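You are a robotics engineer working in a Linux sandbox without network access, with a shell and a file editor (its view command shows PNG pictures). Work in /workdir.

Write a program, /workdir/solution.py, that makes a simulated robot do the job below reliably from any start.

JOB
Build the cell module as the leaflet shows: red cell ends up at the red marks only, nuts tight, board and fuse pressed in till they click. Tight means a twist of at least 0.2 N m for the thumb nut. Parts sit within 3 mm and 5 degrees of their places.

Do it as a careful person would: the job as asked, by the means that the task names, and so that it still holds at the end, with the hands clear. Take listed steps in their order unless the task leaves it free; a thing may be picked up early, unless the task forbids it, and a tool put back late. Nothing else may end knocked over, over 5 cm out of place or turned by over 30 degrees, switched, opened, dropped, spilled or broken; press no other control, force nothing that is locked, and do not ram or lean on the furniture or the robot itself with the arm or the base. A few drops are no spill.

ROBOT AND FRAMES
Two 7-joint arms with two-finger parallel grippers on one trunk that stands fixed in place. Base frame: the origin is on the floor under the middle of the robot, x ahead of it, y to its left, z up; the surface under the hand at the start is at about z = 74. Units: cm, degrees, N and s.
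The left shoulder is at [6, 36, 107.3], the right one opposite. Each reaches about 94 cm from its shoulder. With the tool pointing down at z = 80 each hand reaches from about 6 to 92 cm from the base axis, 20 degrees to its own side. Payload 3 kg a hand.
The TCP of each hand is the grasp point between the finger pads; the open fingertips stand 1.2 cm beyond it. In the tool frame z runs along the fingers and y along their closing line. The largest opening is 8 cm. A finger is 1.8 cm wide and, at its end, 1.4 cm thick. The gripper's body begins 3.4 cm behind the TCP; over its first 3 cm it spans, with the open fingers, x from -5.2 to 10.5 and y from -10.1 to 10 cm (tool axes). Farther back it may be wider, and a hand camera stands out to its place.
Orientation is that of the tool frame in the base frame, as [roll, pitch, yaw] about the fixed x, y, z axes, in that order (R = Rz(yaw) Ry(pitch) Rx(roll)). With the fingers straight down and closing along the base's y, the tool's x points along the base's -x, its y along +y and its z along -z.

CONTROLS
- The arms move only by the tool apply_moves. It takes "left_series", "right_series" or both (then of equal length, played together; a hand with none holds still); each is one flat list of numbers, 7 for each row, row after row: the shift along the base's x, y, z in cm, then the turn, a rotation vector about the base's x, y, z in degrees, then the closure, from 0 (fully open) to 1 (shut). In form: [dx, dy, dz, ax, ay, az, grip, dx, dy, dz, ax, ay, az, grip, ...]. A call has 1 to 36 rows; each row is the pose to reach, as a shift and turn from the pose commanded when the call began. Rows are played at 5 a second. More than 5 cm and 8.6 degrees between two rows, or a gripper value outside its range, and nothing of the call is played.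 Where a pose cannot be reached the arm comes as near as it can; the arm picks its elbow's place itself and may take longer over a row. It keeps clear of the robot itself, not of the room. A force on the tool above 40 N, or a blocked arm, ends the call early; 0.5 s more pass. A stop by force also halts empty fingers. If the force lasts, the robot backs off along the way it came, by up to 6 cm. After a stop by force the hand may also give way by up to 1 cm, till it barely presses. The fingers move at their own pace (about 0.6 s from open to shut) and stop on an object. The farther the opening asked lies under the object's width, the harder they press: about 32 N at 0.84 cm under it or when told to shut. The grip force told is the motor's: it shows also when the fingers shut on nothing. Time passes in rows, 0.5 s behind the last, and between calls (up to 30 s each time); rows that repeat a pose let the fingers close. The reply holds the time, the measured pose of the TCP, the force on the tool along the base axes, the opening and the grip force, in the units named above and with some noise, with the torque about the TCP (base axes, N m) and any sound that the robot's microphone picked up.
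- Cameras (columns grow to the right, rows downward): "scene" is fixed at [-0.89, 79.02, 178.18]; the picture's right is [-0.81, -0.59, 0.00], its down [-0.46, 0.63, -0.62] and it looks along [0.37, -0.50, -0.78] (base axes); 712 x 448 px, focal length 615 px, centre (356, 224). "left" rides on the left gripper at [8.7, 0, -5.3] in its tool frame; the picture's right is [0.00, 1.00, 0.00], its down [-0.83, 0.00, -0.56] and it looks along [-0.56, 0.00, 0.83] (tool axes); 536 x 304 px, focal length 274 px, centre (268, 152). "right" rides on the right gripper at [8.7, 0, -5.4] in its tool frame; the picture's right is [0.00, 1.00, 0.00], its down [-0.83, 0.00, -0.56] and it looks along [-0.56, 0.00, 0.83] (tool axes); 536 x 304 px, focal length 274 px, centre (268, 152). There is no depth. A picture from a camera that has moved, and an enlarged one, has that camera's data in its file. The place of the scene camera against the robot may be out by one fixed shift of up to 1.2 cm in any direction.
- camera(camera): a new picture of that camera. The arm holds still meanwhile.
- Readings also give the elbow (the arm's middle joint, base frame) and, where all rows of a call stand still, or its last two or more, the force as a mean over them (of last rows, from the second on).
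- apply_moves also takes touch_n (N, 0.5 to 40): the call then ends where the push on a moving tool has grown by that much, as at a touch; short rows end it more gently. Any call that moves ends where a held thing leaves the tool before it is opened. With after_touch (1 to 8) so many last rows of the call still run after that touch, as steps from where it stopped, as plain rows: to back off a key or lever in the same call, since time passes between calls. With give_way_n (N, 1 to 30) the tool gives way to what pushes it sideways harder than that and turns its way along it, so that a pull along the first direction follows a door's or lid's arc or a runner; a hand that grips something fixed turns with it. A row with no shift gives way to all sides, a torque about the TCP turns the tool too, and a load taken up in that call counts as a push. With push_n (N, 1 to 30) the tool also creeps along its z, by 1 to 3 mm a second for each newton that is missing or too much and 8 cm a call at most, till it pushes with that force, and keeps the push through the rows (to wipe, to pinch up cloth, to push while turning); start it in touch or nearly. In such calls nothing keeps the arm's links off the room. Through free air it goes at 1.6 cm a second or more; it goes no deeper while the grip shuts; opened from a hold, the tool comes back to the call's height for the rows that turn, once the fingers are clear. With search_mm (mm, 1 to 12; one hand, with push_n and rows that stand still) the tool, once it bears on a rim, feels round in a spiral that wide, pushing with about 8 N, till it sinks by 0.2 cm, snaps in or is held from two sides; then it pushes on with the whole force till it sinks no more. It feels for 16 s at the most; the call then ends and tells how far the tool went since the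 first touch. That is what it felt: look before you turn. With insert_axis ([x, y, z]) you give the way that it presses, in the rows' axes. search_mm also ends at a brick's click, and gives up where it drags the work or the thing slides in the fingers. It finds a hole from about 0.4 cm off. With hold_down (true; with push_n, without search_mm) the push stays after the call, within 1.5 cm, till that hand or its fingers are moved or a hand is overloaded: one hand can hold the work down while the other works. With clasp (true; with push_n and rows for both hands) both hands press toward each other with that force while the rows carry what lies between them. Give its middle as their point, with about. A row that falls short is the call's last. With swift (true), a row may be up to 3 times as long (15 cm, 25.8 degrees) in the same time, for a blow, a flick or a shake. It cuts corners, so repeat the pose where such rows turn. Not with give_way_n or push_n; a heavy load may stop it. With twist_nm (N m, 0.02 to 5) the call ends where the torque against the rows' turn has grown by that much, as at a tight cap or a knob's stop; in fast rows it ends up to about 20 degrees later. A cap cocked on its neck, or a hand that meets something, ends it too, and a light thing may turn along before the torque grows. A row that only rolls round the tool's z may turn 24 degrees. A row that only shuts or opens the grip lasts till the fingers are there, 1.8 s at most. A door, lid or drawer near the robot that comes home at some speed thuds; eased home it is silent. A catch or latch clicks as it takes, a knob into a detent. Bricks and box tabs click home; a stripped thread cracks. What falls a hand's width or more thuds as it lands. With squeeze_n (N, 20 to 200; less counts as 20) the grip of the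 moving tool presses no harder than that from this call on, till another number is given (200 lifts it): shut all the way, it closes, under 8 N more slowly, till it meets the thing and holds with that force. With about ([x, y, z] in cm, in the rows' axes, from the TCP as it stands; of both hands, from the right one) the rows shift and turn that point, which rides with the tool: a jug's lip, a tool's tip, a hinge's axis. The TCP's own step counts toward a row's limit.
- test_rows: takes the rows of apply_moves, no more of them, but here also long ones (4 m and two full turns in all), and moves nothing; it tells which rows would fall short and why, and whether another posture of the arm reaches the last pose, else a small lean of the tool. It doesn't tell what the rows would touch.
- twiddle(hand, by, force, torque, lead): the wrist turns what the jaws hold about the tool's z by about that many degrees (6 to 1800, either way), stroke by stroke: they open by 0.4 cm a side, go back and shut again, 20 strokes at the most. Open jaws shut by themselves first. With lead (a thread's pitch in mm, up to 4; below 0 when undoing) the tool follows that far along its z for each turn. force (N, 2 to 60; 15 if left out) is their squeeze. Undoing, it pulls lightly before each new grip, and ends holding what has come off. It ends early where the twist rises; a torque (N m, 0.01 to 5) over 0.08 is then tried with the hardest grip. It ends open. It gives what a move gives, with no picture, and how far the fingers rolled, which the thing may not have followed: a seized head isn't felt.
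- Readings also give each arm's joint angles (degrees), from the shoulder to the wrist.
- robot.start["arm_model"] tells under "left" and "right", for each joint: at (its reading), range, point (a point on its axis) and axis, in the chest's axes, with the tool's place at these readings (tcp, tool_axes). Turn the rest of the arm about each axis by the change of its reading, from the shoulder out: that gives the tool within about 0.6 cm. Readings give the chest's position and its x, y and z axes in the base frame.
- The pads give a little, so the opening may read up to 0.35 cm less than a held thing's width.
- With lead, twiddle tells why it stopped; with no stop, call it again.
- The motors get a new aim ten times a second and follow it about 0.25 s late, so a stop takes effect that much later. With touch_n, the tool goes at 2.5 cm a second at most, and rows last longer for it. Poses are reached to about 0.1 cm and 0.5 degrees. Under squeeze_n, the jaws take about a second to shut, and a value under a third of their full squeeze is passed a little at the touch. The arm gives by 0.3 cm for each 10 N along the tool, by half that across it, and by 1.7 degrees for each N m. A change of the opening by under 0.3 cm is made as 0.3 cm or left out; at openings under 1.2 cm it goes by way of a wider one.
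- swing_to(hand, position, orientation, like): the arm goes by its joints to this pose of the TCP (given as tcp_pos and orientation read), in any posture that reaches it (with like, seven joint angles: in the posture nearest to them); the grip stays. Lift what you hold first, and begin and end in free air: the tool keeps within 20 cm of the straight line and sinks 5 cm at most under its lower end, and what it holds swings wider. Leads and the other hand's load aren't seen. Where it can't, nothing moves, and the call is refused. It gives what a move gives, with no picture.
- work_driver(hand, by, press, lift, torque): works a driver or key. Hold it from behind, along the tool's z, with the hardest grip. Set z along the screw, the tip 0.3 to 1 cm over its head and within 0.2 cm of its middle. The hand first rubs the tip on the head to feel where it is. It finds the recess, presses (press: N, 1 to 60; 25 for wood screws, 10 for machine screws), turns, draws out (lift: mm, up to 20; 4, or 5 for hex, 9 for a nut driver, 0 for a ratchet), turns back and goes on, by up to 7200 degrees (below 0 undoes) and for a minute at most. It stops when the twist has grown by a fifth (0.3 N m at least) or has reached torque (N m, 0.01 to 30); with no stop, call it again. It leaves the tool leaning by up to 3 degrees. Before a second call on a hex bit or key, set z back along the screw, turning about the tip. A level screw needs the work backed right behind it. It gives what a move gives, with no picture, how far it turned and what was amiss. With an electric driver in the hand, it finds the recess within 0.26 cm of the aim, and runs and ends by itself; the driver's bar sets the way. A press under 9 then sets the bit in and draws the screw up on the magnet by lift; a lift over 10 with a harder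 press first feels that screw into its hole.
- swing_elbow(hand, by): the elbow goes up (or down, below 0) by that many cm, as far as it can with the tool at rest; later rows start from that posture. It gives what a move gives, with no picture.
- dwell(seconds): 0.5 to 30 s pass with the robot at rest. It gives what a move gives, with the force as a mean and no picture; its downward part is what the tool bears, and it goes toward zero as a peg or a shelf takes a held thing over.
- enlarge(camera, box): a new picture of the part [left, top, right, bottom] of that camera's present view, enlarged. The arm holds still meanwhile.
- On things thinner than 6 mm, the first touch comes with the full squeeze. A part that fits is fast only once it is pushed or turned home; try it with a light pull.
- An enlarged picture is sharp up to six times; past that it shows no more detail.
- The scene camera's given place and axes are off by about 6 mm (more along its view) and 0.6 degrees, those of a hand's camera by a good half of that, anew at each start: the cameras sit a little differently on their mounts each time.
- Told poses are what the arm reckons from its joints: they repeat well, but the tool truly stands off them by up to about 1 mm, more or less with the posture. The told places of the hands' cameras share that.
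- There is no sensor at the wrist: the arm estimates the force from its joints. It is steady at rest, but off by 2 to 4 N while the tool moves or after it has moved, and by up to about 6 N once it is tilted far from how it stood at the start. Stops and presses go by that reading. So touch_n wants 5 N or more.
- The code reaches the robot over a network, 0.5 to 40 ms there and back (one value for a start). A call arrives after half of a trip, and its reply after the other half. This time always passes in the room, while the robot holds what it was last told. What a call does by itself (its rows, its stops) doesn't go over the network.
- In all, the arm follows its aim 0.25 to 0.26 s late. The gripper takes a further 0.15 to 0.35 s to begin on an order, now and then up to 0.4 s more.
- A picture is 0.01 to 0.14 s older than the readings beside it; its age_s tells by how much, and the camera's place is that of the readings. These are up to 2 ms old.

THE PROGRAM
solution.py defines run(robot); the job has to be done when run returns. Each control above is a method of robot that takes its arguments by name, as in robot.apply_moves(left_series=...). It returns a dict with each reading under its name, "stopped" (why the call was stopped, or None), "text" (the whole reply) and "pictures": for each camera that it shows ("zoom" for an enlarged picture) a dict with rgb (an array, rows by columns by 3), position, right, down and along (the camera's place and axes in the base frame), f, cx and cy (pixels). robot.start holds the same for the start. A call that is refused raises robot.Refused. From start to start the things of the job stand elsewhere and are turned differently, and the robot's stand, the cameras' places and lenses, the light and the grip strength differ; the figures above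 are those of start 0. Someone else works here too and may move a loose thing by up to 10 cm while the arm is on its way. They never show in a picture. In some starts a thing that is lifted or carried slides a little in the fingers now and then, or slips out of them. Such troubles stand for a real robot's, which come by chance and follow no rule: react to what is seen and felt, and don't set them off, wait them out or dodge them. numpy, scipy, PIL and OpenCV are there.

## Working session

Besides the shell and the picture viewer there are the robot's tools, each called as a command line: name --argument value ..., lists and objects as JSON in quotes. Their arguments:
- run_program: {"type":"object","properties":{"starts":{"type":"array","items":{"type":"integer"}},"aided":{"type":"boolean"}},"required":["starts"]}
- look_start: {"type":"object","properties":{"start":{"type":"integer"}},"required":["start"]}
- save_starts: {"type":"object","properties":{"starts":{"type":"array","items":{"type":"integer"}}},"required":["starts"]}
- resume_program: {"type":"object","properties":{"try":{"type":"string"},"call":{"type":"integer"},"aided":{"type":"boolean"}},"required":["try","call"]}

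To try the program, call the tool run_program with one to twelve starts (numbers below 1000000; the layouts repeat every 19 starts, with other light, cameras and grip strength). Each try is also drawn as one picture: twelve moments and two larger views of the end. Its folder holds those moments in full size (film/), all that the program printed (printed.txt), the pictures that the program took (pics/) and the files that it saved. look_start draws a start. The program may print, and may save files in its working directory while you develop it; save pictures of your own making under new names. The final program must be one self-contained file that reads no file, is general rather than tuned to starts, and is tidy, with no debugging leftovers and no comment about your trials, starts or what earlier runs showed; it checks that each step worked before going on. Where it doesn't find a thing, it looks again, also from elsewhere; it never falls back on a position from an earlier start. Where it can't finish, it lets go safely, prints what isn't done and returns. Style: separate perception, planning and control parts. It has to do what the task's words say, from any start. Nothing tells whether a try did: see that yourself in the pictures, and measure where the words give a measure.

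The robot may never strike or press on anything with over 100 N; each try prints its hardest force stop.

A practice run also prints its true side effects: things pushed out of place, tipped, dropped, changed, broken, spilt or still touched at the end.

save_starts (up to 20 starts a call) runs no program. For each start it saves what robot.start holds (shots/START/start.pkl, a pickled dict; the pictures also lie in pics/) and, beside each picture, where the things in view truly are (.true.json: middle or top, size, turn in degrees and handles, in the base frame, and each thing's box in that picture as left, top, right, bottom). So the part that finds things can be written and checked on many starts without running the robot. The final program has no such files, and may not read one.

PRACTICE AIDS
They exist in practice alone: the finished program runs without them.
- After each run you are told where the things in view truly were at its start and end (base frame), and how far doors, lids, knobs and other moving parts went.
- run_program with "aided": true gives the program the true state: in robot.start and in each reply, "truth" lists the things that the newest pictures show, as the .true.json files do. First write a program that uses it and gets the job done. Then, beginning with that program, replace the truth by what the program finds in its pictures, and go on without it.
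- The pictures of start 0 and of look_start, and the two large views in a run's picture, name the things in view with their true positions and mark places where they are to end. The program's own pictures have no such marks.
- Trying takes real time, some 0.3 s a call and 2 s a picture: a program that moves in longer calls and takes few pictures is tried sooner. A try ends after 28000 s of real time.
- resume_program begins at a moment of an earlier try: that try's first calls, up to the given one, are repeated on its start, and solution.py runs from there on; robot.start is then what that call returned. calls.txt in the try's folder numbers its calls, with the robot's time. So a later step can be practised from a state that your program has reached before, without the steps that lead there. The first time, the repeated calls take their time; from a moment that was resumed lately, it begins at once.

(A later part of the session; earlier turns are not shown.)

```bash
cd /workdir; cmp solution.py solution_086.py && echo same; wc -l src/*.py; cat dev/build.sh; cat dev/h2.py
```

```text
same
    98 src/00_head.py
   135 src/10_shapes.py
   172 src/12_parts.py
   265 src/20_vision.py
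   317 src/30_survey.py
   190 src/40_scene.py
   717 src/50_plan.py
   240 src/60_arm.py
   523 src/70_job.py
  2657 total
#!/bin/bash
# build.sh [harness [upto [state.pkl]]]: solution.py = src/*.py (+ dev harness); without harness the #D lines are stripped
cd /workdir
if [ -n "$1" ]; then cat src/*.py dev/h_common.py dev/$1.py > solution.py; echo "UPTO=${2:-99}" >> solution.py
  if [ -n "$3" ]; then python3 -c "import sys,zlib,base64;print('STATE=',base64.b64encode(zlib.compress(open(sys.argv[1],'rb').read())))" $3 >> solution.py; fi
else cat src/*.py | grep -v '#D$' > solution.py; fi
python3 dev/lint.py; wc -l solution.py
def run(robot):
    t0=time.time();robot,job,done=begin(robot);adv,rec,fas=job.advance,job.recover,job.fasten
    class Done(Exception): pass
    def head(seat,tag):
        save_state(job,robot,0)
        k=[s.name for s in job.seats].index(seat.name)
        if k>=UPTO: raise Done
        print('==',k,tag,seat.name,'call',robot.n,'real %.0f'%(time.time()-t0))
    def advance(seat,**kw): head(seat,'');adv(seat,**kw)
    def fasten(seat): head(seat,'fasten');fas(seat)
    def recover(n):
        save_state(job,robot,-1);print('== recover',n,'call',robot.n);recs.append(n)
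        if len(recs)>globals().get('MOSTREC',14): raise Done
        rec(n);print('   loose',[(t.kind.name,*np.round(t.position,1).tolist(),round(tilt_of(t.pose))) for t in job.scene.loose])
    recs=[];job.advance,job.recover,job.fasten=advance,recover,fasten
    if done<0:
        for n in range(1,7):
            try: job.recover(n); break
            except Lost as lost: print('Looking again for',lost)
    if 'PRE' in globals(): PRE(job)
    try: job.build();save_state(job,robot,0);job.work_left() or job.review();job.leave()
    except Done: pass
    builtins.print('END call',robot.n,'real %.0f'%(time.time()-t0),'recoveries',len(recs),[s.name for s in job.work_left()][:1])
```

```bash
cd /workdir; diff -u src_bak_086/50_plan.py src/50_plan.py | head -400
```

```text
--- src_bak_086/50_plan.py	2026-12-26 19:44:04.691984661 +0000
+++ src/50_plan.py	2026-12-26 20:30:26.648702244 +0000
@@ -157,6 +157,12 @@
     return tool_pose(target - distance * camera[:3, 2] - camera[:3, 3], yaw, lean)
 
 
+def view_from_over(x, y, height, lean):
+    """The tool pose at which the hand camera is that high over a spot of the table, and looks ahead."""
+    slant = np.radians(34 - lean)
+    return view_pose(np.array([x + height * np.tan(slant), y, TABLE_Z]), height / np.cos(slant), 0.0, lean)
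+
+
 def before_plain_ground(scene, pose, load):
     """The pose and some beside it; first those at which the camera sees the fewest like things behind the load."""
     def clutter(option):
@@ -225,8 +231,9 @@
     places, most = ((2.4, 1.2), (48, 30)) if thing.kind is CELL else ((1.8,), (50, 32))
     if thing.kind is CELL and tilt < 60:
         places = (CELL_LENGTH / 2 - 0.15, *places)
-    return [Grip((0, 0, end * z), 2, WIDTHS[thing.kind], spin + (180 if end < 0 else 0), sense * min(tilt, lean), cost=number / 2)
-            for number, z in enumerate(places) for spin, sense, lean in zip((0, 180), (1, -1), most)]
+    spins = (0, 180) if end > 0 else (180, 360)
+    return [Grip((0, 0, end * z), 2, WIDTHS[thing.kind], spin, sense * min(tilt, lean), cost=number / 2)
+            for number, z in enumerate(places) for spin, sense, lean in zip(spins, (1, -1), most)]
 
 
 # The ways to pinch each kind: the axis along which the fingers close (None: across a round part),
@@ -270,6 +277,23 @@
     return [Grip((0, 0, thing.shape.high[2] + TIP + 0.4), 0, 0.0, spin) for spin in range(-180, 180, 90)]
 
 
+def pressing_poses(thing):
+    """(cost, pose) for the ways to stand the shut fingertips on a level part of the thing's top, the plainest first."""
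+    _, _, middle, reach = PINCHES[thing.kind][0]
+    spots = {}
+    for part in (0.0, -0.8, 0.8):
+        over = apply(thing.pose, middle + part * np.array(reach)) + 5 * UP
+        (depth,), _, (normal,) = thing.shape.cast(apply(inverse(thing.pose), over), -thing.pose[2:3, :3])
+        if thing.pose[2, :3] @ normal > 0.95:
+            spots[part] = over - depth * UP
+    options = []
+    for part, yaw, lean, roll in itertools.product(spots, range(-180, 180, 20), (0, 20, -15, 35, -28), (0, 15, -15, 30, -30)):
+        tip = shift(0.9 * np.sign(lean), -1.4 * np.sign(roll), -TIP)
+        pose = tool_pose(spots[part], yaw, lean) @ turn(x=roll) @ tip
+        options.append((abs(part) / 2 + abs(lean) / 30 + abs(roll) / 15, pose))
+    return sorted(options, key=lambda option: option[0])
+
+
 def held_pose(thing, grip, tool):
     """The thing's pose in the tool frame once the pads have centred and squared it."""
     hold = inverse(tool) @ thing.pose
@@ -383,8 +407,8 @@
         return ([] if self.arm.load else taking) + [above(self.place, self.grip.width, load), self.place]
 
 
-class Shove(namedtuple("Shove", "cost arm thing fingers pick place")):
-    """Pushes a thing along with a fingertip, while the fingers stand that far apart."""
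+class Shove(namedtuple("Shove", "cost arm thing fingers pick place dragging")):
+    """Pushes a thing along with a fingertip, or drags it under them, while the fingers stand that far apart."""
 
     def opening(self):
         return self.fingers
@@ -403,7 +427,7 @@
         self.scene, self.arms, self.failed, self.gaps = scene, arms, failed, {}
 
     def cost(self, arm, pose, opening, thing, spare=0.0):
-        """How awkward a pose of the hand is; infinite where it is out of reach, or the hand touches something on its way down."""
+        """How awkward a pose of the hand is; infinite if it is out of reach, or something is in its way down."""
         strain = arm.reach.strain(pose)
         if strain == np.inf:
             return strain
@@ -411,7 +435,8 @@
         if key not in self.gaps:
             hand = hand_at(pose, opening)
             gap = clearance(self.scene, hand, thing, most=0.6) if lowest(hand) > TABLE_Z else -1.0
-            passing = (clearance(self.scene, hand_at(raised(pose, height), opening), thing, most=0.1) for height in (1.5, 3.0, 4.5, 6.5))
+            passing = (clearance(self.scene, hand_at(raised(pose, height), opening), thing, most=0.1)
+                       for height in (1.5, 3.0, 4.5, 6.5))
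             self.gaps[key] = gap if gap > 0 and all(other > self.LEAST_GAP for other in passing) else -1.0
         gap = self.gaps[key]
         return strain + 6 * (0.6 - gap) ** 2 if gap > self.LEAST_GAP + spare else np.inf
@@ -419,7 +444,8 @@
     def tries(self, arm, pose):
         """How often a move from about that pose has failed; one of the same arm from near it counts half."""
         offsets = [offset_from(move.pick, pose) for move in self.failed if move.arm is arm]
-        return sum(1.0 if length(offset / [1, 1, 1, 20, 20, 20]) < 0.6 else 0.5 * (length(offset[:3]) < 3) for offset in offsets)
+        return sum(1.0 if length(offset / [1, 1, 1, 20, 20, 20]) < 0.6 else 0.5 * (length(offset[:3]) < 3)
+                   for offset in offsets)
 
     def picks(self, thing, grips, most=16, wanted=lambda pick: True):
         """The best ways to take the thing, some for each arm."""
@@ -470,8 +496,9 @@
         chosen = []
         for index in np.argsort(away / 8 - np.minimum(gaps, 9) + 2 * scene.brink(spots)):
             spot = spots[index]
-            apart = all(length(spot - other) > 5 for other in chosen) and all(length(spot - other) > 12 for other in scene.shunned)
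-            if apart and gaps[index] > room and spot[0] < scene.leaflet.position[0] - room:
+            apart = all(length(spot - other) > 5 for other in chosen)
+            trusted = all(length(spot - other) > 12 for other in scene.shunned)
+            if apart and trusted and gaps[index] > room and spot[0] < scene.leaflet.position[0] - room:
                 chosen.append(spot)
         return chosen[:most]
 
@@ -525,11 +552,13 @@
     def handing(self, thing, seat, held=()):
         """Moves that hold out a thing to the other hand, which takes it so that it is the right way up."""
         standing = Thing(thing.kind, raised(seat.relative, 2 * TABLE_Z))
-        holds = [(grip, held_pose(standing, grip, grip.on(standing.pose))) for grip in upright_grips(standing) if grip.cost < 1.5]
+        holds = [(grip, held_pose(standing, grip, grip.on(standing.pose)))
+                 for grip in upright_grips(standing) if grip.cost < 1.5]
 
         def takers(pick):
             return [(grip, hold) for grip, hold in holds
-                    if all(separation(hand_at(np.eye(4), pick.grip.width + giving), hand_at(pick.hold @ inverse(hold), grip.width + taking)) > 0.3
+                    if all(separation(hand_at(np.eye(4), pick.grip.width + giving),
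+                                      hand_at(pick.hold @ inverse(hold), grip.width + taking)) > 0.3
                            for giving, taking in ((0, 0), (0, HANDING_ROOM), (HANDING_ROOM, 0)))]
 
         moves, meeting = [], shift(self.scene.low[0] + 20.0, (self.scene.low[1] + self.scene.high[1]) / 2, TABLE_Z + 24.0)
@@ -542,7 +571,8 @@
                 roll = max(abs(pick.arm.reach.roll(place)), abs(other.reach.roll(pose)))
                 if side * pose[1, 2] > 0.9 * np.sin(np.radians(tilt)) and roll < 145:
                     cost = pick.cost + grip.cost + roll / 100 + (90 - tilt) / 20
-                    moves.append(Move(cost, pick.arm, thing, pick.grip, pick.pose, place, Pick(0.0, other, grip, pose, hold), None))
+                    taking = Pick(0.0, other, grip, pose, hold)
+                    moves.append(Move(cost, pick.arm, thing, pick.grip, pick.pose, place, taking, None))
         return moves
 
     def ways(self, things, seat, held=()):
@@ -579,25 +609,30 @@
     def hemmed_in(self):
         """The loose things that no hand could get at once the base is full of cells."""
         cells = Body(ALL_CELLS, self.scene.base.pose)
-        return [thing for thing in self.scene.loose if separation(thing, cells, 5.0) < 5.0 and not self.lone_picks(thing, cells)]
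+        return [thing for thing in self.scene.loose
+                if separation(thing, cells, 5.0) < 5.0 and not self.lone_picks(thing, cells)]
 
     def exits(self, thing):
-        """Straight shifts along the table that take a thing well into a place where it can be gripped."""
-        start, least, ways = thing.pose, min(clearance(self.scene, thing, thing), 0.1) - 0.2, []
+        """Straight shifts along the table that take a thing well into a place where it can be gripped.
+        The short and roomy ones come first, and among those the ones that differ most."""
+        start, least, ranked = thing.pose, min(clearance(self.scene, thing, thing), 0.1) - 0.2, []
         grips = [grip for grip in shifting_grips(thing) if grip.cost < 1.0]
         for yaw in range(0, 360, 4):
-            places = 0
+            places, cramp = 0, 0.0
             for number in range(1, 18):
                 way = 1.5 * number * turn(z=yaw)[:3, 0]
                 thing.pose = shift(*way) @ start
-                if clearance(self.scene, thing, thing) < least or self.scene.brink(thing.position[:2]) > 4:
+                gap = clearance(self.scene, thing, thing)
+                if gap < least or self.scene.brink(thing.position[:2]) > 4:
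                     break
-                places += number % 2 == 0 and bool(self.picks(thing, grips, 1))
+                places, cramp = places + (number % 2 == 0 and bool(self.picks(thing, grips, 1))), cramp + 1.0 - gap
                 if places == 2:
-                    ways.append(way)
+                    ranked.append((length(way) + cramp, way))
                     break
-        thing.pose = start
-        return sorted(ways, key=length)
+        thing.pose, ways = start, []
+        for likeness, (_, way) in itertools.product((0.95, 0.995), sorted(ranked, key=lambda entry: entry[0])):
+            ways += [way] if all(unit(way) @ unit(other) < likeness for other in ways) else []
+        return ways[:7]
 
     def pushing_pose(self, thing, way, fingers, side):
         """The least cramped pose from which a fingertip can push the thing that way, or None if it would miss the thing."""
@@ -628,28 +663,40 @@
         best = pose_of(differential_evolution(cramp, limits, popsize=8, maxiter=30, seed=len(self.failed), polish=False).x)
         return best if (misses(best) < [0.05, 0.35, 0.05]).all() else None
 
-    def shoves(self, thing):
-        """Pushes that take a thing toward an exit as far as the hand can follow."""
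-        ways, found = [], []
-        for likeness, way in itertools.product((0.95, 0.995), self.exits(thing)):
-            ways += [way] if all(unit(way) @ unit(other) < likeness for other in ways) else []
-        for way, (fingers, side) in itertools.product(ways[:7], ((0.0, 0), (8.0, 1), (8.0, -1))):
-            pose = self.pushing_pose(thing, way, fingers, side)
-            poses = [shift(*step * unit(way)) @ pose for step in np.arange(0.0, length(way) + 1.0, 1.5) if pose is not None]
-            for arm in self.arms:
-                costs = list(itertools.takewhile(np.isfinite, (self.cost(arm, one, fingers, thing) for one in poses)))
-                if len(costs) > 2:
-                    cost = max(costs) + len(poses) - 0.8 * len(costs) + self.tries(arm, pose) ** 2
-                    found.append(Shove(cost, arm, thing, fingers, pose, poses[len(costs) - 1]))
-            if len(found) >= 4:
-                break
+    def slides(self, thing, way, pose, fingers, dragging=False):
+        """For each arm that can, the Shove from that pose along the way, as far as the hand can follow."""
+        poses = [shift(*step * unit(way)) @ pose for step in np.arange(0.0, length(way) + 1.0, 1.5)]
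+        for arm in self.arms:
+            costs = list(itertools.takewhile(np.isfinite, (self.cost(arm, one, fingers, thing) for one in poses)))
+            if len(costs) > 2:
+                cost = max(costs) + len(poses) - 0.8 * len(costs) + self.tries(arm, pose) ** 2 + arm.reach.across(pose) / 10
+                yield Shove(cost, arm, thing, fingers, pose, poses[len(costs) - 1], dragging)
+
+    def drags(self, thing, ways):
+        """Moves that drag a thing with a broad top along one of the ways, unless that has failed twice here."""
+        tried = [move for move in self.failed if isinstance(move, Shove) and separation(hand_at(move.pick, 0.0), thing) < 0.5]
+        found = []
+        for cost, pose in pressing_poses(thing) if thing.kind not in (CELL, FUSE) and len(tried) < 2 else ():
+            if len(found) < 60 and separation(hand_at(pose, 0.0), thing) > -0.05:
+                found += [move._replace(cost=move.cost + cost + rank / 10) for rank, way in enumerate(ways)
+                          for move in self.slides(thing, way, pose, 0.0, dragging=True)]
+        return found
+
+    def pushes(self, thing, ways):
+        """Moves that push a thing along one of the ways."""
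+        found = []
+        for way, (fingers, side) in itertools.product(ways, ((0.0, 0), (8.0, 1), (8.0, -1))):
+            pose = self.pushing_pose(thing, way, fingers, side) if len(found) < 4 else None
+            found += self.slides(thing, way, pose, fingers) if pose is not None else []
         return found
 
     def freeing(self, things):
         """Lists of moves that make room round things which no hand can get at."""
         for thing in things:
             yield from self.clearing(self.obstacles(thing))
-            yield self.shoves(thing)
+            ways = self.exits(thing)
+            yield self.drags(thing, ways)
+            yield self.pushes(thing, ways)
 
     def held(self):
         return [Pick(0.0, arm, arm.grip, arm.pose, arm.hold) for arm in self.arms if arm.load]
```

```bash
cd /workdir; cat src/70_job.py
```

```text
# ======================================================================================
# The job
# ======================================================================================

MOST_SETBACKS = 8
NUDGES = (0.0, -4.0, 2.0)  # how far ahead the views of the table are shifted when it is searched again
RUN_DOWN = 1980  # the turn that takes a nut most of the way down its stud
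NUT_OPENING = WIDTHS[NUT] + 1.0
TIGHT = 0.2  # N m
MOST_STROKES, STRONG_GRIP = 36, 29.0
CLICK_FORCES = (18.0, 24.0, 30.0)
PADS = Shape(pad_prisms(), spacing=0.08)


class Job:
    def __init__(self, robot):
        self.scene = Scene()
        self.arms = [Arm(robot, side, self.scene) for side in ("left", "right")]
        self.seats, self.failed, self.just_seen, self.just_surveyed = [], [], [], False

    def use(self, arm):
        """Gets the other arm out of the way, and this one into a good posture."""
        for one in self.arms:
            if not one.parked and (one is not arm or one.is_twisted()):
                one.park()
        return arm

    def planner(self):
        return Planner(self.scene, self.arms, self.failed)

    # Looking

    def visits(self, arm, poses):
        """Takes the arm to each of the poses in turn, but for those that it cannot go to."""
        for pose in poses:
            clear = clearance(self.scene, hand_at(pose, 8.0), most=1.0) >= 1.0 and arm.reach.strain(pose) < np.inf
            route = clear and self.use(arm).way_to(pose, arm.opening if arm.load else 8.0)
            if route:
                arm.travel(pose, 8.0, route)
                yield True

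    def view_from(self, arm, poses, points=None, most=None):
        return [arm.look(points) for _ in itertools.islice(self.visits(arm, poses), most)]

    def check_surroundings(self, arm, middle, radius):
        """Makes sure that nothing has come near a point since the table was last searched."""
        strange = 0.0 if self.just_surveyed else self.scene.strange_area(arm.look(), middle, radius)
        print("  strange %.1f" % strange, end="")  #D
        if strange > 2.0:
            raise Lost("a thing that was moved")

    def overview(self, nudge):
        """Pictures of the whole table from above."""
        (near, right), (_, left) = self.scene.low, self.scene.high
        pictures = []
        for arm, end in zip(self.arms, (left, right)):
            middle = (left + right) / 2
            poses = [view_from_over(near + ahead + nudge, middle + part * (end - middle), 47.0, lean)
                     for ahead, part, lean in ((12, 0.2, 24), (12, 0.62, 24), (25, 0.62, 16))]
            pictures += self.view_from(arm, poses)
        return pictures

    def calibrate(self, arm):
        """Finds how the hand camera truly sits, from its own fingers and from the base while the wrist turns over it."""
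        base, pictures, gauges = self.scene.base, [], []
        inward = unit((arm.reach.shoulder - base.position) * [1, 1, 0])
        spots = [base.position + 17.0 * UP + back * inward for back in range(0, 25, 4)]
        spot = next((spot for spot in spots if arm.reach.strain(tool_pose(spot)) < 1.0), spots[-1])
        easy = -arm.reach.roll(tool_pose(spot))
        for spin in (-100, 0, 100):
            for picture in self.view_from(arm, [tool_pose(spot, easy + spin)], outline(base)):
                pictures.append(picture)
                gauges.append((arm.look(), Body(PADS, arm.pose)))
                gauges[-1][0].riders.clear()
        share = self.scene.fit_mount(arm.mount, pictures, gauges)
        print("calibrated", arm.side, len(pictures), "%.2f" % share, np.array([agreement([p], [b]) for p, b in gauges]), offset_from(np.eye(4), arm.mount.pose), base.position, np.array([yaw_of(base.pose), tilt_of(base.pose)]))  #D
        if len(pictures) < 2 or share < 0.65:
            raise Lost("the base")

    def get_to_know(self, nudge):
        """Finds the table, and on it the base, calibrates the hand cameras and finds everything else."""
        first = []
        for arm in self.arms:
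            arm.parked = True
        for arm in self.arms:
            arm.travel(view_pose(np.array([52.0, 0.7 * arm.reach.shoulder[1], TABLE_Z]), 54.0, 0.0, 22.0), 8.0)
            first.append(arm.look())
        self.scene.set_table(*Finder(first).find_table())
        pictures = self.overview(nudge)
        self.scene.read_frame(pictures)
        for arm in self.arms[::-1]:
            self.calibrate(arm)
        self.scene.read(pictures)
        self.seats = assembly_order(self.scene.base, self.arms[0].reach.shoulder)

    def survey(self, nudge):
        self.scene.read(self.overview(nudge))
        self.just_seen, self.just_surveyed = [], True

    def find_again(self, arm, thing, pick):
        """Takes a close look at a loose thing and its surroundings; at one that has fallen, from more sides."""
        yaw, outward = swing_and_yaw(pick)[1], heading(thing.position - arm.reach.shoulder)
        others = [view_pose(thing.position, away, yaw + spin, 8.0) for away in (22.0, 32.0) for spin in (0, 45, -45, 90, -90)]
        from_afar = [view_pose(thing.position, away, outward + spin, -15.0) for away in (24.0, 32.0) for spin in (-20, 20)]
        all_round = [view_pose(thing.position, away, yaw + spin, lean) for away in (20.0, 30.0, 42.0)
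                     for lean in (20.0, 0.0, 40.0, -20.0) for spin in sorted(range(-150, 181, 30), key=abs)]
        poses = [above(tool_pose(pick[:3, 3], yaw), 8.0), *others, *from_afar, *all_round]
        arm = next((one for one in sorted(self.arms, key=lambda one: one is not arm) if any(self.visits(one, poses))), None)
        if not arm:
            raise Lost(f"a view of the {thing.kind.name}")
        self.check_surroundings(arm, thing.position, 40.0)
        pictures = [arm.look(outline(thing), margin=1.0)]
        if is_lying(thing) or thing.astray:
            poses = [view_pose(thing.position, 24.0, yaw + spin, lean) for spin, lean in ((-20, -8.0), (20, 32.0))]
            pictures += self.view_from(arm, poses + from_afar[::-1] + all_round[::-7], outline(thing), most=2)
        before = thing.pose  #D
        share = fit(pictures, {thing: resting_doubt(thing, 0.4)}, self.scene.things(), reach=0.6, rounds=8)
        finder = self.scene.finder(pictures, thing)
        found = finder.best_near(thing, 1.0, 15.0) if share < 0.6 and len(pictures) > 1 else finder.best_flip(thing, 1.02)
        thing.pose = found.pose
        keep_on_table(thing)
        print("  look", thing.kind.name, len(pictures), "share %.2f" % share, thing.position - before[:3, 3], thing.position, "%.0f" % tilt_of(thing.pose), np.array(finder.ratios))  #D
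        if found is not thing and len(pictures) == 1:
            thing.astray = True
        elif max(share, agreement(pictures, [thing], self.scene.things())) > 0.35:
            self.just_seen.append(thing)
        else:
            raise Lost(f"the {thing.kind.name}")

    def check_hold(self, arm):
        """Measures how the load sits in the fingers, between which it may have slid or swung. Tells whether that worked."""
        load = arm.load
        for widely, margin, enough in ((False, 0.5, 0.55), (True, 2.0, 0.42)):
            picture = arm.look(outline(load), margin)
            picture.riders.pop()
            share = self.scene.fit_held(picture, load, arm.pose, widely)
            print("  hold %.2f" % share, (inverse(arm.pose) @ load.pose)[:3, 3] - arm.hold[:3, 3], rotation_between(arm.hold, inverse(arm.pose) @ load.pose))  #D
            if share > enough:
                arm.hold = inverse(arm.pose) @ load.pose
                return True
            load.pose = arm.pose @ arm.hold
        return False

    def check_place(self, holder, pictures):
        """Measures where the module, the clamp bar on it or the fuse stand is."""
        scene, target, parts = self.scene, holder, [holder]
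        if holder is scene.base:
            target, parts = Thing(scene.module_kind(vague=[CELL]), holder.pose), [holder, *scene.mounted]
        spreads = doubt(holder.pose, [0.2, 0.2, 0.04, 0.05, 0.05, 0.5])
        before = holder.pose  #D
        share = fit(pictures, {target: spreads}, scene.things(*parts), reach=0.4, rounds=8)
        print("  place", holder.kind.name, len(pictures), "%.2f" % share, offset_from(before, target.pose))  #D
        if share < 0.45:
            raise Lost(f"the {holder.kind.name}")
        holder.pose = target.pose
        if holder is not scene.stand:
            scene.keep_together(holder)

    def side_views(self, arm=None):
        """Two pictures of the module from its long side that faces the robot."""
        base = self.scene.base
        arm = arm or min(self.arms, key=lambda one: length(one.reach.shoulder - base.position))
        across = wrap(2 * heading(base.pose[:3, 1])) / 2
        poses = [view_pose(base.position + 6 * UP, 24.0, across + spin, 8.0) for spin in (-25, 25, 0, -50, 50)]
        return self.view_from(arm, poses, outline(base), most=2)

    def inspect(self, thing, pictures):
        """Measures how a mounted part sits. Tells whether it is in its seat, else takes it for loose."""
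        scene, spreads = self.scene, {}
        if len(pictures) > 1:
            spreads = {part: doubt(part.pose, [0.1, 0.1, 0.05, 0.3, 0.3, 0.5])
                       for part in [scene.base, *scene.mounted] if part.kind is not CELL}
        spreads[thing] = doubt(thing.pose, [0.15, 0.15, 0.1 + thing.seat.catch / 3, 1.0, 1.0, 1.0])
        fit(pictures, spreads, scene.things(), reach=0.4, rounds=8)
        share, (distance, angle) = agreement(pictures, [thing], scene.things()), thing.seat.errors(scene, thing)
        print("  inspect", len(pictures), "%.2f" % share, thing.kind.name, offset_from(thing.seat.pose(scene), thing.pose))  #D
        if share < 0.3 or distance > 0.3 or angle > 4.0:
            scene.unmount(thing)
        scene.note_places()
        return thing in scene.mounted

    def confirm(self, thing, pictures):
        if not self.inspect(thing, pictures):
            raise Lost(f"the {thing.kind.name}, which is not in its seat")

    # Moving things

    def first_feasible(self, choices):
        """The best move that its arm can follow, from the first list that has one; or None."""
        for moves in choices:
            moves = sorted(moves, key=lambda move: move.cost)
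            for move in moves[:3] + moves[3:60:6]:
                first, *others = move.stations()
                if self.use(move.arm).way_to(first, move.opening(), then=others):
                    return move
                self.failed.append(move)
        return None

    def still_holds(self, move):
        """Looks closely at the thing of a move, and tells whether the move suits what is seen."""
        thing, before = move.thing, move.thing.pose
        if move.arm.load or thing in self.just_seen:
            return True
        self.find_again(move.arm, thing, move.pick)
        return (isinstance(move, Move) and length(rotation_between(before, thing.pose)) < 20 and move.grip.suits(thing)
                and clearance(self.scene, hand_at(move.grip.on(thing.pose), move.opening()), thing) > 0)

    def shove(self, move):
        """Pushes or drags a thing along gently."""
        arm, way = move.arm, move.place[:3, 3] - move.pick[:3, 3]
        arm.travel(above(move.pick, move.fingers), move.fingers)
        arm.descend(raised(move.pick, 0.6 if move.dragging else 3.0))
        if move.dragging:
            if arm.creep(raised(move.pick, -0.5), 0.12) and abs(arm.pose[2, 3] - move.pick[2, 3]) < 0.5:
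                arm.drag(way)
        elif not arm.creep(move.pick, 0.35):
            arm.creep(move.place, 0.35, TOUCH + 2)
            arm.follow([shift(*-0.4 * unit(way)) @ arm.pose])
        print("  shoved", move.dragging, move.fingers, move.pick[:3, 3], move.place[:3, 3], arm.pose[:3, 3], swing_and_yaw(move.pick))  #D
        raise Lost(f"the {move.thing.kind.name}, which had to be slid free")

    def take(self, move):
        arm, thing, grip = move.arm, move.thing, move.grip
        pick = grip.on(thing.pose)
        hand = hand_at(pick, grip.opening())
        arm.travel(above(pick, grip.opening()), grip.opening())
        arm.descend(raised(pick, outline(thing)[:, 2].max() + 0.5 - lowest(hand)))
        if arm.creep(pick, 0.35) and arm.pose[2, 3] - pick[2, 3] > 0.25:
            self.scene.cramped.append(thing.position)
            raise Lost(f"the room round the {thing.kind.name}")
        arm.set_opening(0.0)
        print("  gripped", arm.side, arm.opening, np.round(grip[0], 1), grip[1], np.round(np.array(grip[2:], float), 1), (arm.pose[:3, 3] - pick[:3, 3]))  #D
        if not grip.is_met_by(arm.opening):
            arm.set_opening(grip.opening())
            raise Lost(f"the {thing.kind.name}")
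        arm.load, arm.grip, arm.hold = thing, grip, held_pose(thing, grip, arm.pose)
        self.scene.loose.remove(thing)
        arm.follow([raised(arm.pose, 1.5)])

    def let_go(self, arm):
        """Opens the fingers as far as there is room, and lifts the hand."""
        arm.load = None
        wider = [min(8.0, arm.grip.width + more) for more in (2.0, 1.0)]
        arm.set_opening(next((opening for opening in wider if clearance(self.scene, hand_at(arm.pose, opening)) > 0.3
                              and lowest(hand_at(arm.pose, opening)) > TABLE_Z + 0.05), arm.grip.width + RELEASE))
        arm.follow([raised(arm.pose, 1.5), above(arm.pose, arm.opening)])

    def hover(self, arm, place):
        """Takes the load over its place, or a little beside that if it stands out better there."""
        pose = above(place, arm.opening, arm.carried())
        if not any(self.visits(arm, before_plain_ground(self.scene, pose, arm.carried()))):
            arm.travel(pose)

    def put_down(self, arm, goal, near):
        """Sets the load down on a free spot of the table."""
        def place(height=0.0):
            return off_table(raised(tool_for(arm.load.kind, goal, arm.hold, near), height), arm.grip.width)

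        thing = arm.load
        self.scene.shunned.append(goal[:2, 3])
        self.hover(arm, place())
        seen = self.check_hold(arm)
        if seen:
            self.check_surroundings(arm, goal[:3, 3], length(thing.shape.high[:2]) + 8.0)
        arm.descend(place(1.0 if seen else 4.0))
        arm.creep(place(-0.1), 0.12)
        print("  put down", bool(arm.reply["stopped"]), arm.pose[2, 3] - place()[2, 3])  #D
        self.let_go(arm)
        thing.pose, thing.astray = goal, not seen
        self.scene.loose.append(thing)
        self.scene.shunned.pop()

    def lower_as_it_is(self, arm):
        """Lowers the load, however it is turned, onto the first free spot of the table that the hand can get over."""
        over = above(arm.pose, arm.opening, arm.carried())
        spots = self.planner().free_spots(arm.load, 4.0, 20)
        if not any(self.visits(arm, [shift(*(spot - arm.load.position[:2])) @ over for spot in spots])):
            raise Lost(f"a free spot for the {arm.load.kind.name}")
        arm.creep(raised(arm.pose, TABLE_Z - lowest(arm.load)), 0.3)
        self.let_go(arm)

    def set_aside(self, arm):
        """Gets rid of a load gently."""
        planner = self.planner()
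        move = self.first_feasible(planner.clearing([arm.load], planner.held()))
        return self.deliver(move) if move else self.lower_as_it_is(arm)

    def hand_over(self, giver, place, pick):
        """Holds the load out, and has the other hand take it from its other side."""
        taker, thing = pick.arm, giver.load
        giver.travel(place)
        self.check_hold(giver)
        pose = thing.pose @ inverse(pick.hold)
        taker.travel(pose @ shift(z=-10.0), pick.grip.width + HANDING_ROOM)
        if not taker.creep(pose, 0.4):
            taker.set_opening(0.0)
        print("  taken over", taker.opening, pick.grip.width, taker.reply["left_wrist_force"], taker.reply["right_wrist_force"])  #D
        leaving = giver if pick.grip.is_met_by(taker.opening) else taker
        if leaving is giver:
            giver.load, thing.astray = None, True
            taker.load, taker.grip, taker.hold = thing, pick.grip, pick.hold
        leaving.set_opening(leaving.opening + HANDING_ROOM)
        leaving.follow([leaving.pose @ shift(z=-10.0)])
        leaving.park()
        if leaving is taker:
            raise Lost(f"the {thing.kind.name} in the other hand")
        easy = -taker.reach.roll(tool_pose(taker.pose[:3, 3]))
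        taker.travel(above(tool_pose(taker.pose[:3, 3], easy), taker.opening, taker.carried()))

    def line_up(self, arm, seat, near):
        """Brings the load just over its seat, by close looks at both. Gives the hand's pose with the load home."""
        def place():
            return tool_for(seat.kind, seat.pose(self.scene), arm.hold, near)

        holder = seat.holder(self.scene)
        if seat.kind is CELL:
            self.hover(arm, place())
            self.check_place(holder, [arm.look(outline(holder))])
        else:
            over = raised(above(place(), arm.opening, arm.carried()), 3.0)
            across = holder.pose[:3, 1] * (12.0 if seat.support is BASE else 6.0)
            poses = [shift(*part * across) @ over for part in (-1, 1, -0.5, 0.5)] + [over, raised(over, -3.0)]
            self.check_place(holder, self.view_from(arm, poses, outline(holder), most=2))
            self.hover(arm, place())
        if not self.check_hold(arm):
            raise Lost(f"the {seat.kind.name} in the fingers")
        if clearance(self.scene, hand_at(place(), arm.opening)) < -0.1:
            raise Lost(f"the room for the fingers, in which the {seat.kind.name} has slid")
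        arm.descend(raised(place(), seat.entry + 0.6))
        if seat.kind is CELL:
            spot = seat.pose(self.scene)[:3, 3]
            self.check_place(holder, [arm.look(spot + list(itertools.product((-5, 5), (-5, 5), (-3,))))])
        arm.follow([raised(place(), seat.entry + 0.3)])
        return place()

    def lower_in(self, arm, seat, home):
        """Lowers the load into its seat, and feels for the way in if it bears on a rim."""
        def height():
            return arm.pose[2, 3] - home[2, 3] - seat.catch

        arm.clicked = False
        if not arm.creep(raised(home, seat.entry - 0.3), 0.1):
            arm.creep(raised(home, -0.2), 0.15)
        print("  seat", bool(arm.reply["stopped"]), "%.2f" % (arm.pose[2, 3] - home[2, 3]), arm.reply[arm.side + "_wrist_force"], arm.pose[:2, 3] - home[:2, 3])  #D
        if height() > 0.4:
            arm.push([10.0], search_mm=3.0)
            print("  felt", "%.2f" % (arm.pose[2, 3] - home[2, 3]), arm.reply[arm.side + "_wrist_force"], arm.pose[:2, 3] - home[:2, 3])  #D
        if not arm.clicked and (abs(height()) > 0.4 or length(arm.pose[:2, 3] - home[:2, 3]) > 0.55):
            raise Lost(f"the seat of the {seat.name}")

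    def run_down(self, arm, seat):
        """Takes a fresh, centred grip on the nut that rests on its stud, and turns it most of the way down."""
        arm.load = None
        arm.set_opening(NUT_OPENING)
        resting = raised(seat.pose(self.scene), seat.catch)
        arm.follow([tool_pose(apply(resting, NUT_GRIP), swing_and_yaw(arm.pose)[1])])
        arm.screw(RUN_DOWN)

    def deliver(self, move):
        arm, thing, seat = move.arm, move.thing, move.seat
        if isinstance(move.goal, Pick):
            return self.hand_over(arm, move.place, move.goal)
        if not seat:
            return self.put_down(arm, move.goal, move.place)
        self.lower_in(arm, seat, self.line_up(arm, seat, move.place))
        if seat.kind is NUT:
            self.run_down(arm, seat)
        elif seat.catch:
            arm.push(CLICK_FORCES)
            thing.fast = arm.clicked
        self.let_go(arm)
        if seat is IN_STAND:
            thing.pose = seat.pose(self.scene)
            self.scene.loose.append(thing)
            return
        self.scene.mount(thing, seat)
        if not thing.fast:
            self.confirm(thing, [arm.look(outline(thing))] if seat.kind is CELL else self.side_views(arm))

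    def advance(self, seat):
        """Makes one move toward filling the seat."""
        move = self.first_feasible(self.planner().choices(seat))
        if not move:
            raise Lost(f"a way to take the {seat.kind.name}")
        self.failed.append(move)
        if self.still_holds(move):
            self.use(move.arm)
            if isinstance(move, Shove):
                self.shove(move)
            if not move.arm.load:
                self.take(move)
            self.deliver(move)
            self.just_seen, self.just_surveyed = [], False
        self.failed.pop()

    # Making things fast

    def reach_for(self, thing, opening):
        """Brings a hand to a mounted part, with room for its wrist to turn either way. Gives the arm."""
        picks = self.planner().picks(thing, fastening_grips(thing))
        for _, arm, grip, pose, _ in sorted(picks, key=lambda pick: pick.cost + abs(pick.arm.reach.roll(pick.pose)) / 60)[:6]:
            if self.use(arm).way_to(above(pose, 8.0), 8.0, then=[pose]):
                self.check_place(self.scene.mounted_of(BAR)[0], self.side_views(arm))
                arm.travel(above(grip.on(thing.pose), opening), opening)
                arm.descend(grip.on(thing.pose))
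                return arm
        raise Lost(f"a way to the {thing.seat.name}")

    def tighten(self, nut):
        """Turns a nut on until it withstands the twist that counts as tight, and then gives it some more.
        A weak grip slips soon after that twist; then the bar is pressed down, so that the nut turns further."""
        nut.pose = raised(nut.pose, nut.seat.pose(self.scene)[2, 3] - nut.position[2])
        self.scene.note_places()
        arm = self.reach_for(nut, NUT_OPENING)
        middle, firm = arm.pose, 0
        for _ in range(MOST_STROKES):
            force, resisted = arm.wring(middle, 80, twist_nm=0.9 * TIGHT)
            firm += resisted
            if firm == 2:
                if force < STRONG_GRIP:
                    arm.wring(middle, 80, push_n=15.0)
                for _ in range(2):
                    arm.wring(middle, 40, twist_nm=2 * TIGHT)
                return arm.withdraw()
        raise Lost(f"the {nut.seat.name}, which does not get tight")

    def press(self, thing):
        """Presses a part that has not clicked yet home with the shut fingers."""
        arm = self.reach_for(thing, 0.0)
        arm.clicked = False
        arm.creep(raised(arm.pose, -1.0), 0.15)
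        arm.push(CLICK_FORCES)
        arm.withdraw()
        thing.fast = arm.clicked
        if not thing.fast:
            raise Lost(f"the {thing.seat.name}, which does not click")

    def fasten(self, seat):
        """Makes the parts of the seat's step fast. Each nut lifts the bar's other end, so they are tightened in turn."""
        parts = self.scene.mounted_of(seat.kind)
        if seat.kind is not NUT:
            return self.press(*parts)
        for nut in (parts[1], parts[0], parts[1]):
            self.tighten(nut)
        for nut in parts:
            nut.fast = True

    # The whole

    def recover(self, setbacks):
        """Lifts the hands clear and empties them, lets things come to rest and looks at the whole table anew."""
        for arm in self.arms:
            arm.withdraw()
        for arm in self.arms:
            if setbacks % (5 if arm.load else 3) == 0:
                arm.park()
            if arm.load:
                self.set_aside(arm)
        self.arms[0].call("dwell", seconds=2.0)
        self.survey(NUDGES[(setbacks - 1) % len(NUDGES)])
        for seat in self.scene.empty(self.seats):
            for thing in [thing for thing in self.scene.loose if thing.kind is seat.kind and seat.is_open(self.scene)]:
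                if np.less(seat.errors(self.scene, thing), (0.6, 10.0)).all():
                    self.scene.loose.remove(thing)
                    self.scene.mount(thing, seat)
                    self.inspect(thing, self.side_views())
        for thing in self.scene.lying_on_top():
            self.confirm(thing, self.side_views())

    def work_left(self):
        return unfinished(self.scene, self.seats)

    def build(self):
        """Works through the seats in their order, and gives up after too many setbacks or steps without progress."""
        setbacks, steps, in_doubt = 0, 0, False
        while (not self.seats or self.work_left()) and setbacks < MOST_SETBACKS and steps < 5 * MOST_SETBACKS:
            before, steps = self.work_left(), steps + 1
            try:
                if not self.seats:
                    self.get_to_know(NUDGES[setbacks % len(NUDGES)])
                elif in_doubt:
                    self.recover(setbacks)
                elif self.scene.empty(before[:1]):
                    self.advance(before[0])
                else:
                    self.fasten(before[0])
                in_doubt = False
            except Lost as lost:
                print(f"Looking again for {lost}.")
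                setbacks, in_doubt = setbacks + 1, True
            if not in_doubt and (not before or len(self.work_left()) < len(before)):
                setbacks, steps = 0, 0

    def review(self):
        """Takes a last look at the parts on the clamp bar."""
        pictures = self.side_views()
        for thing in [thing for thing in self.scene.mounted if thing.seat.support is BAR]:
            self.inspect(thing, pictures)

    def leave(self):
        """Empties the hands and takes them clear of everything."""
        emptying = (self.set_aside, self.lower_as_it_is)
        for step, arm in itertools.product((Arm.withdraw, *emptying, Arm.park), self.arms):
            try:
                if arm.load or step not in emptying:
                    step(arm)
            except Exception as error:  # the other steps have to be tried all the same
                print(f"While clearing up: {error!r}")


def run(robot):
    job = Job(robot)
    try:
        job.build()
        if job.seats and not job.work_left():
            job.review()
    except Exception as error:  # whatever it is, the hands have to be emptied and taken clear
        print(f"Stopped early: {error!r}")
    job.leave()
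    left = [seat.name for seat in job.work_left()] if job.seats else ["everything"]
    print(f"Not done: {', '.join(left)}." if left else "The module is built.")
```

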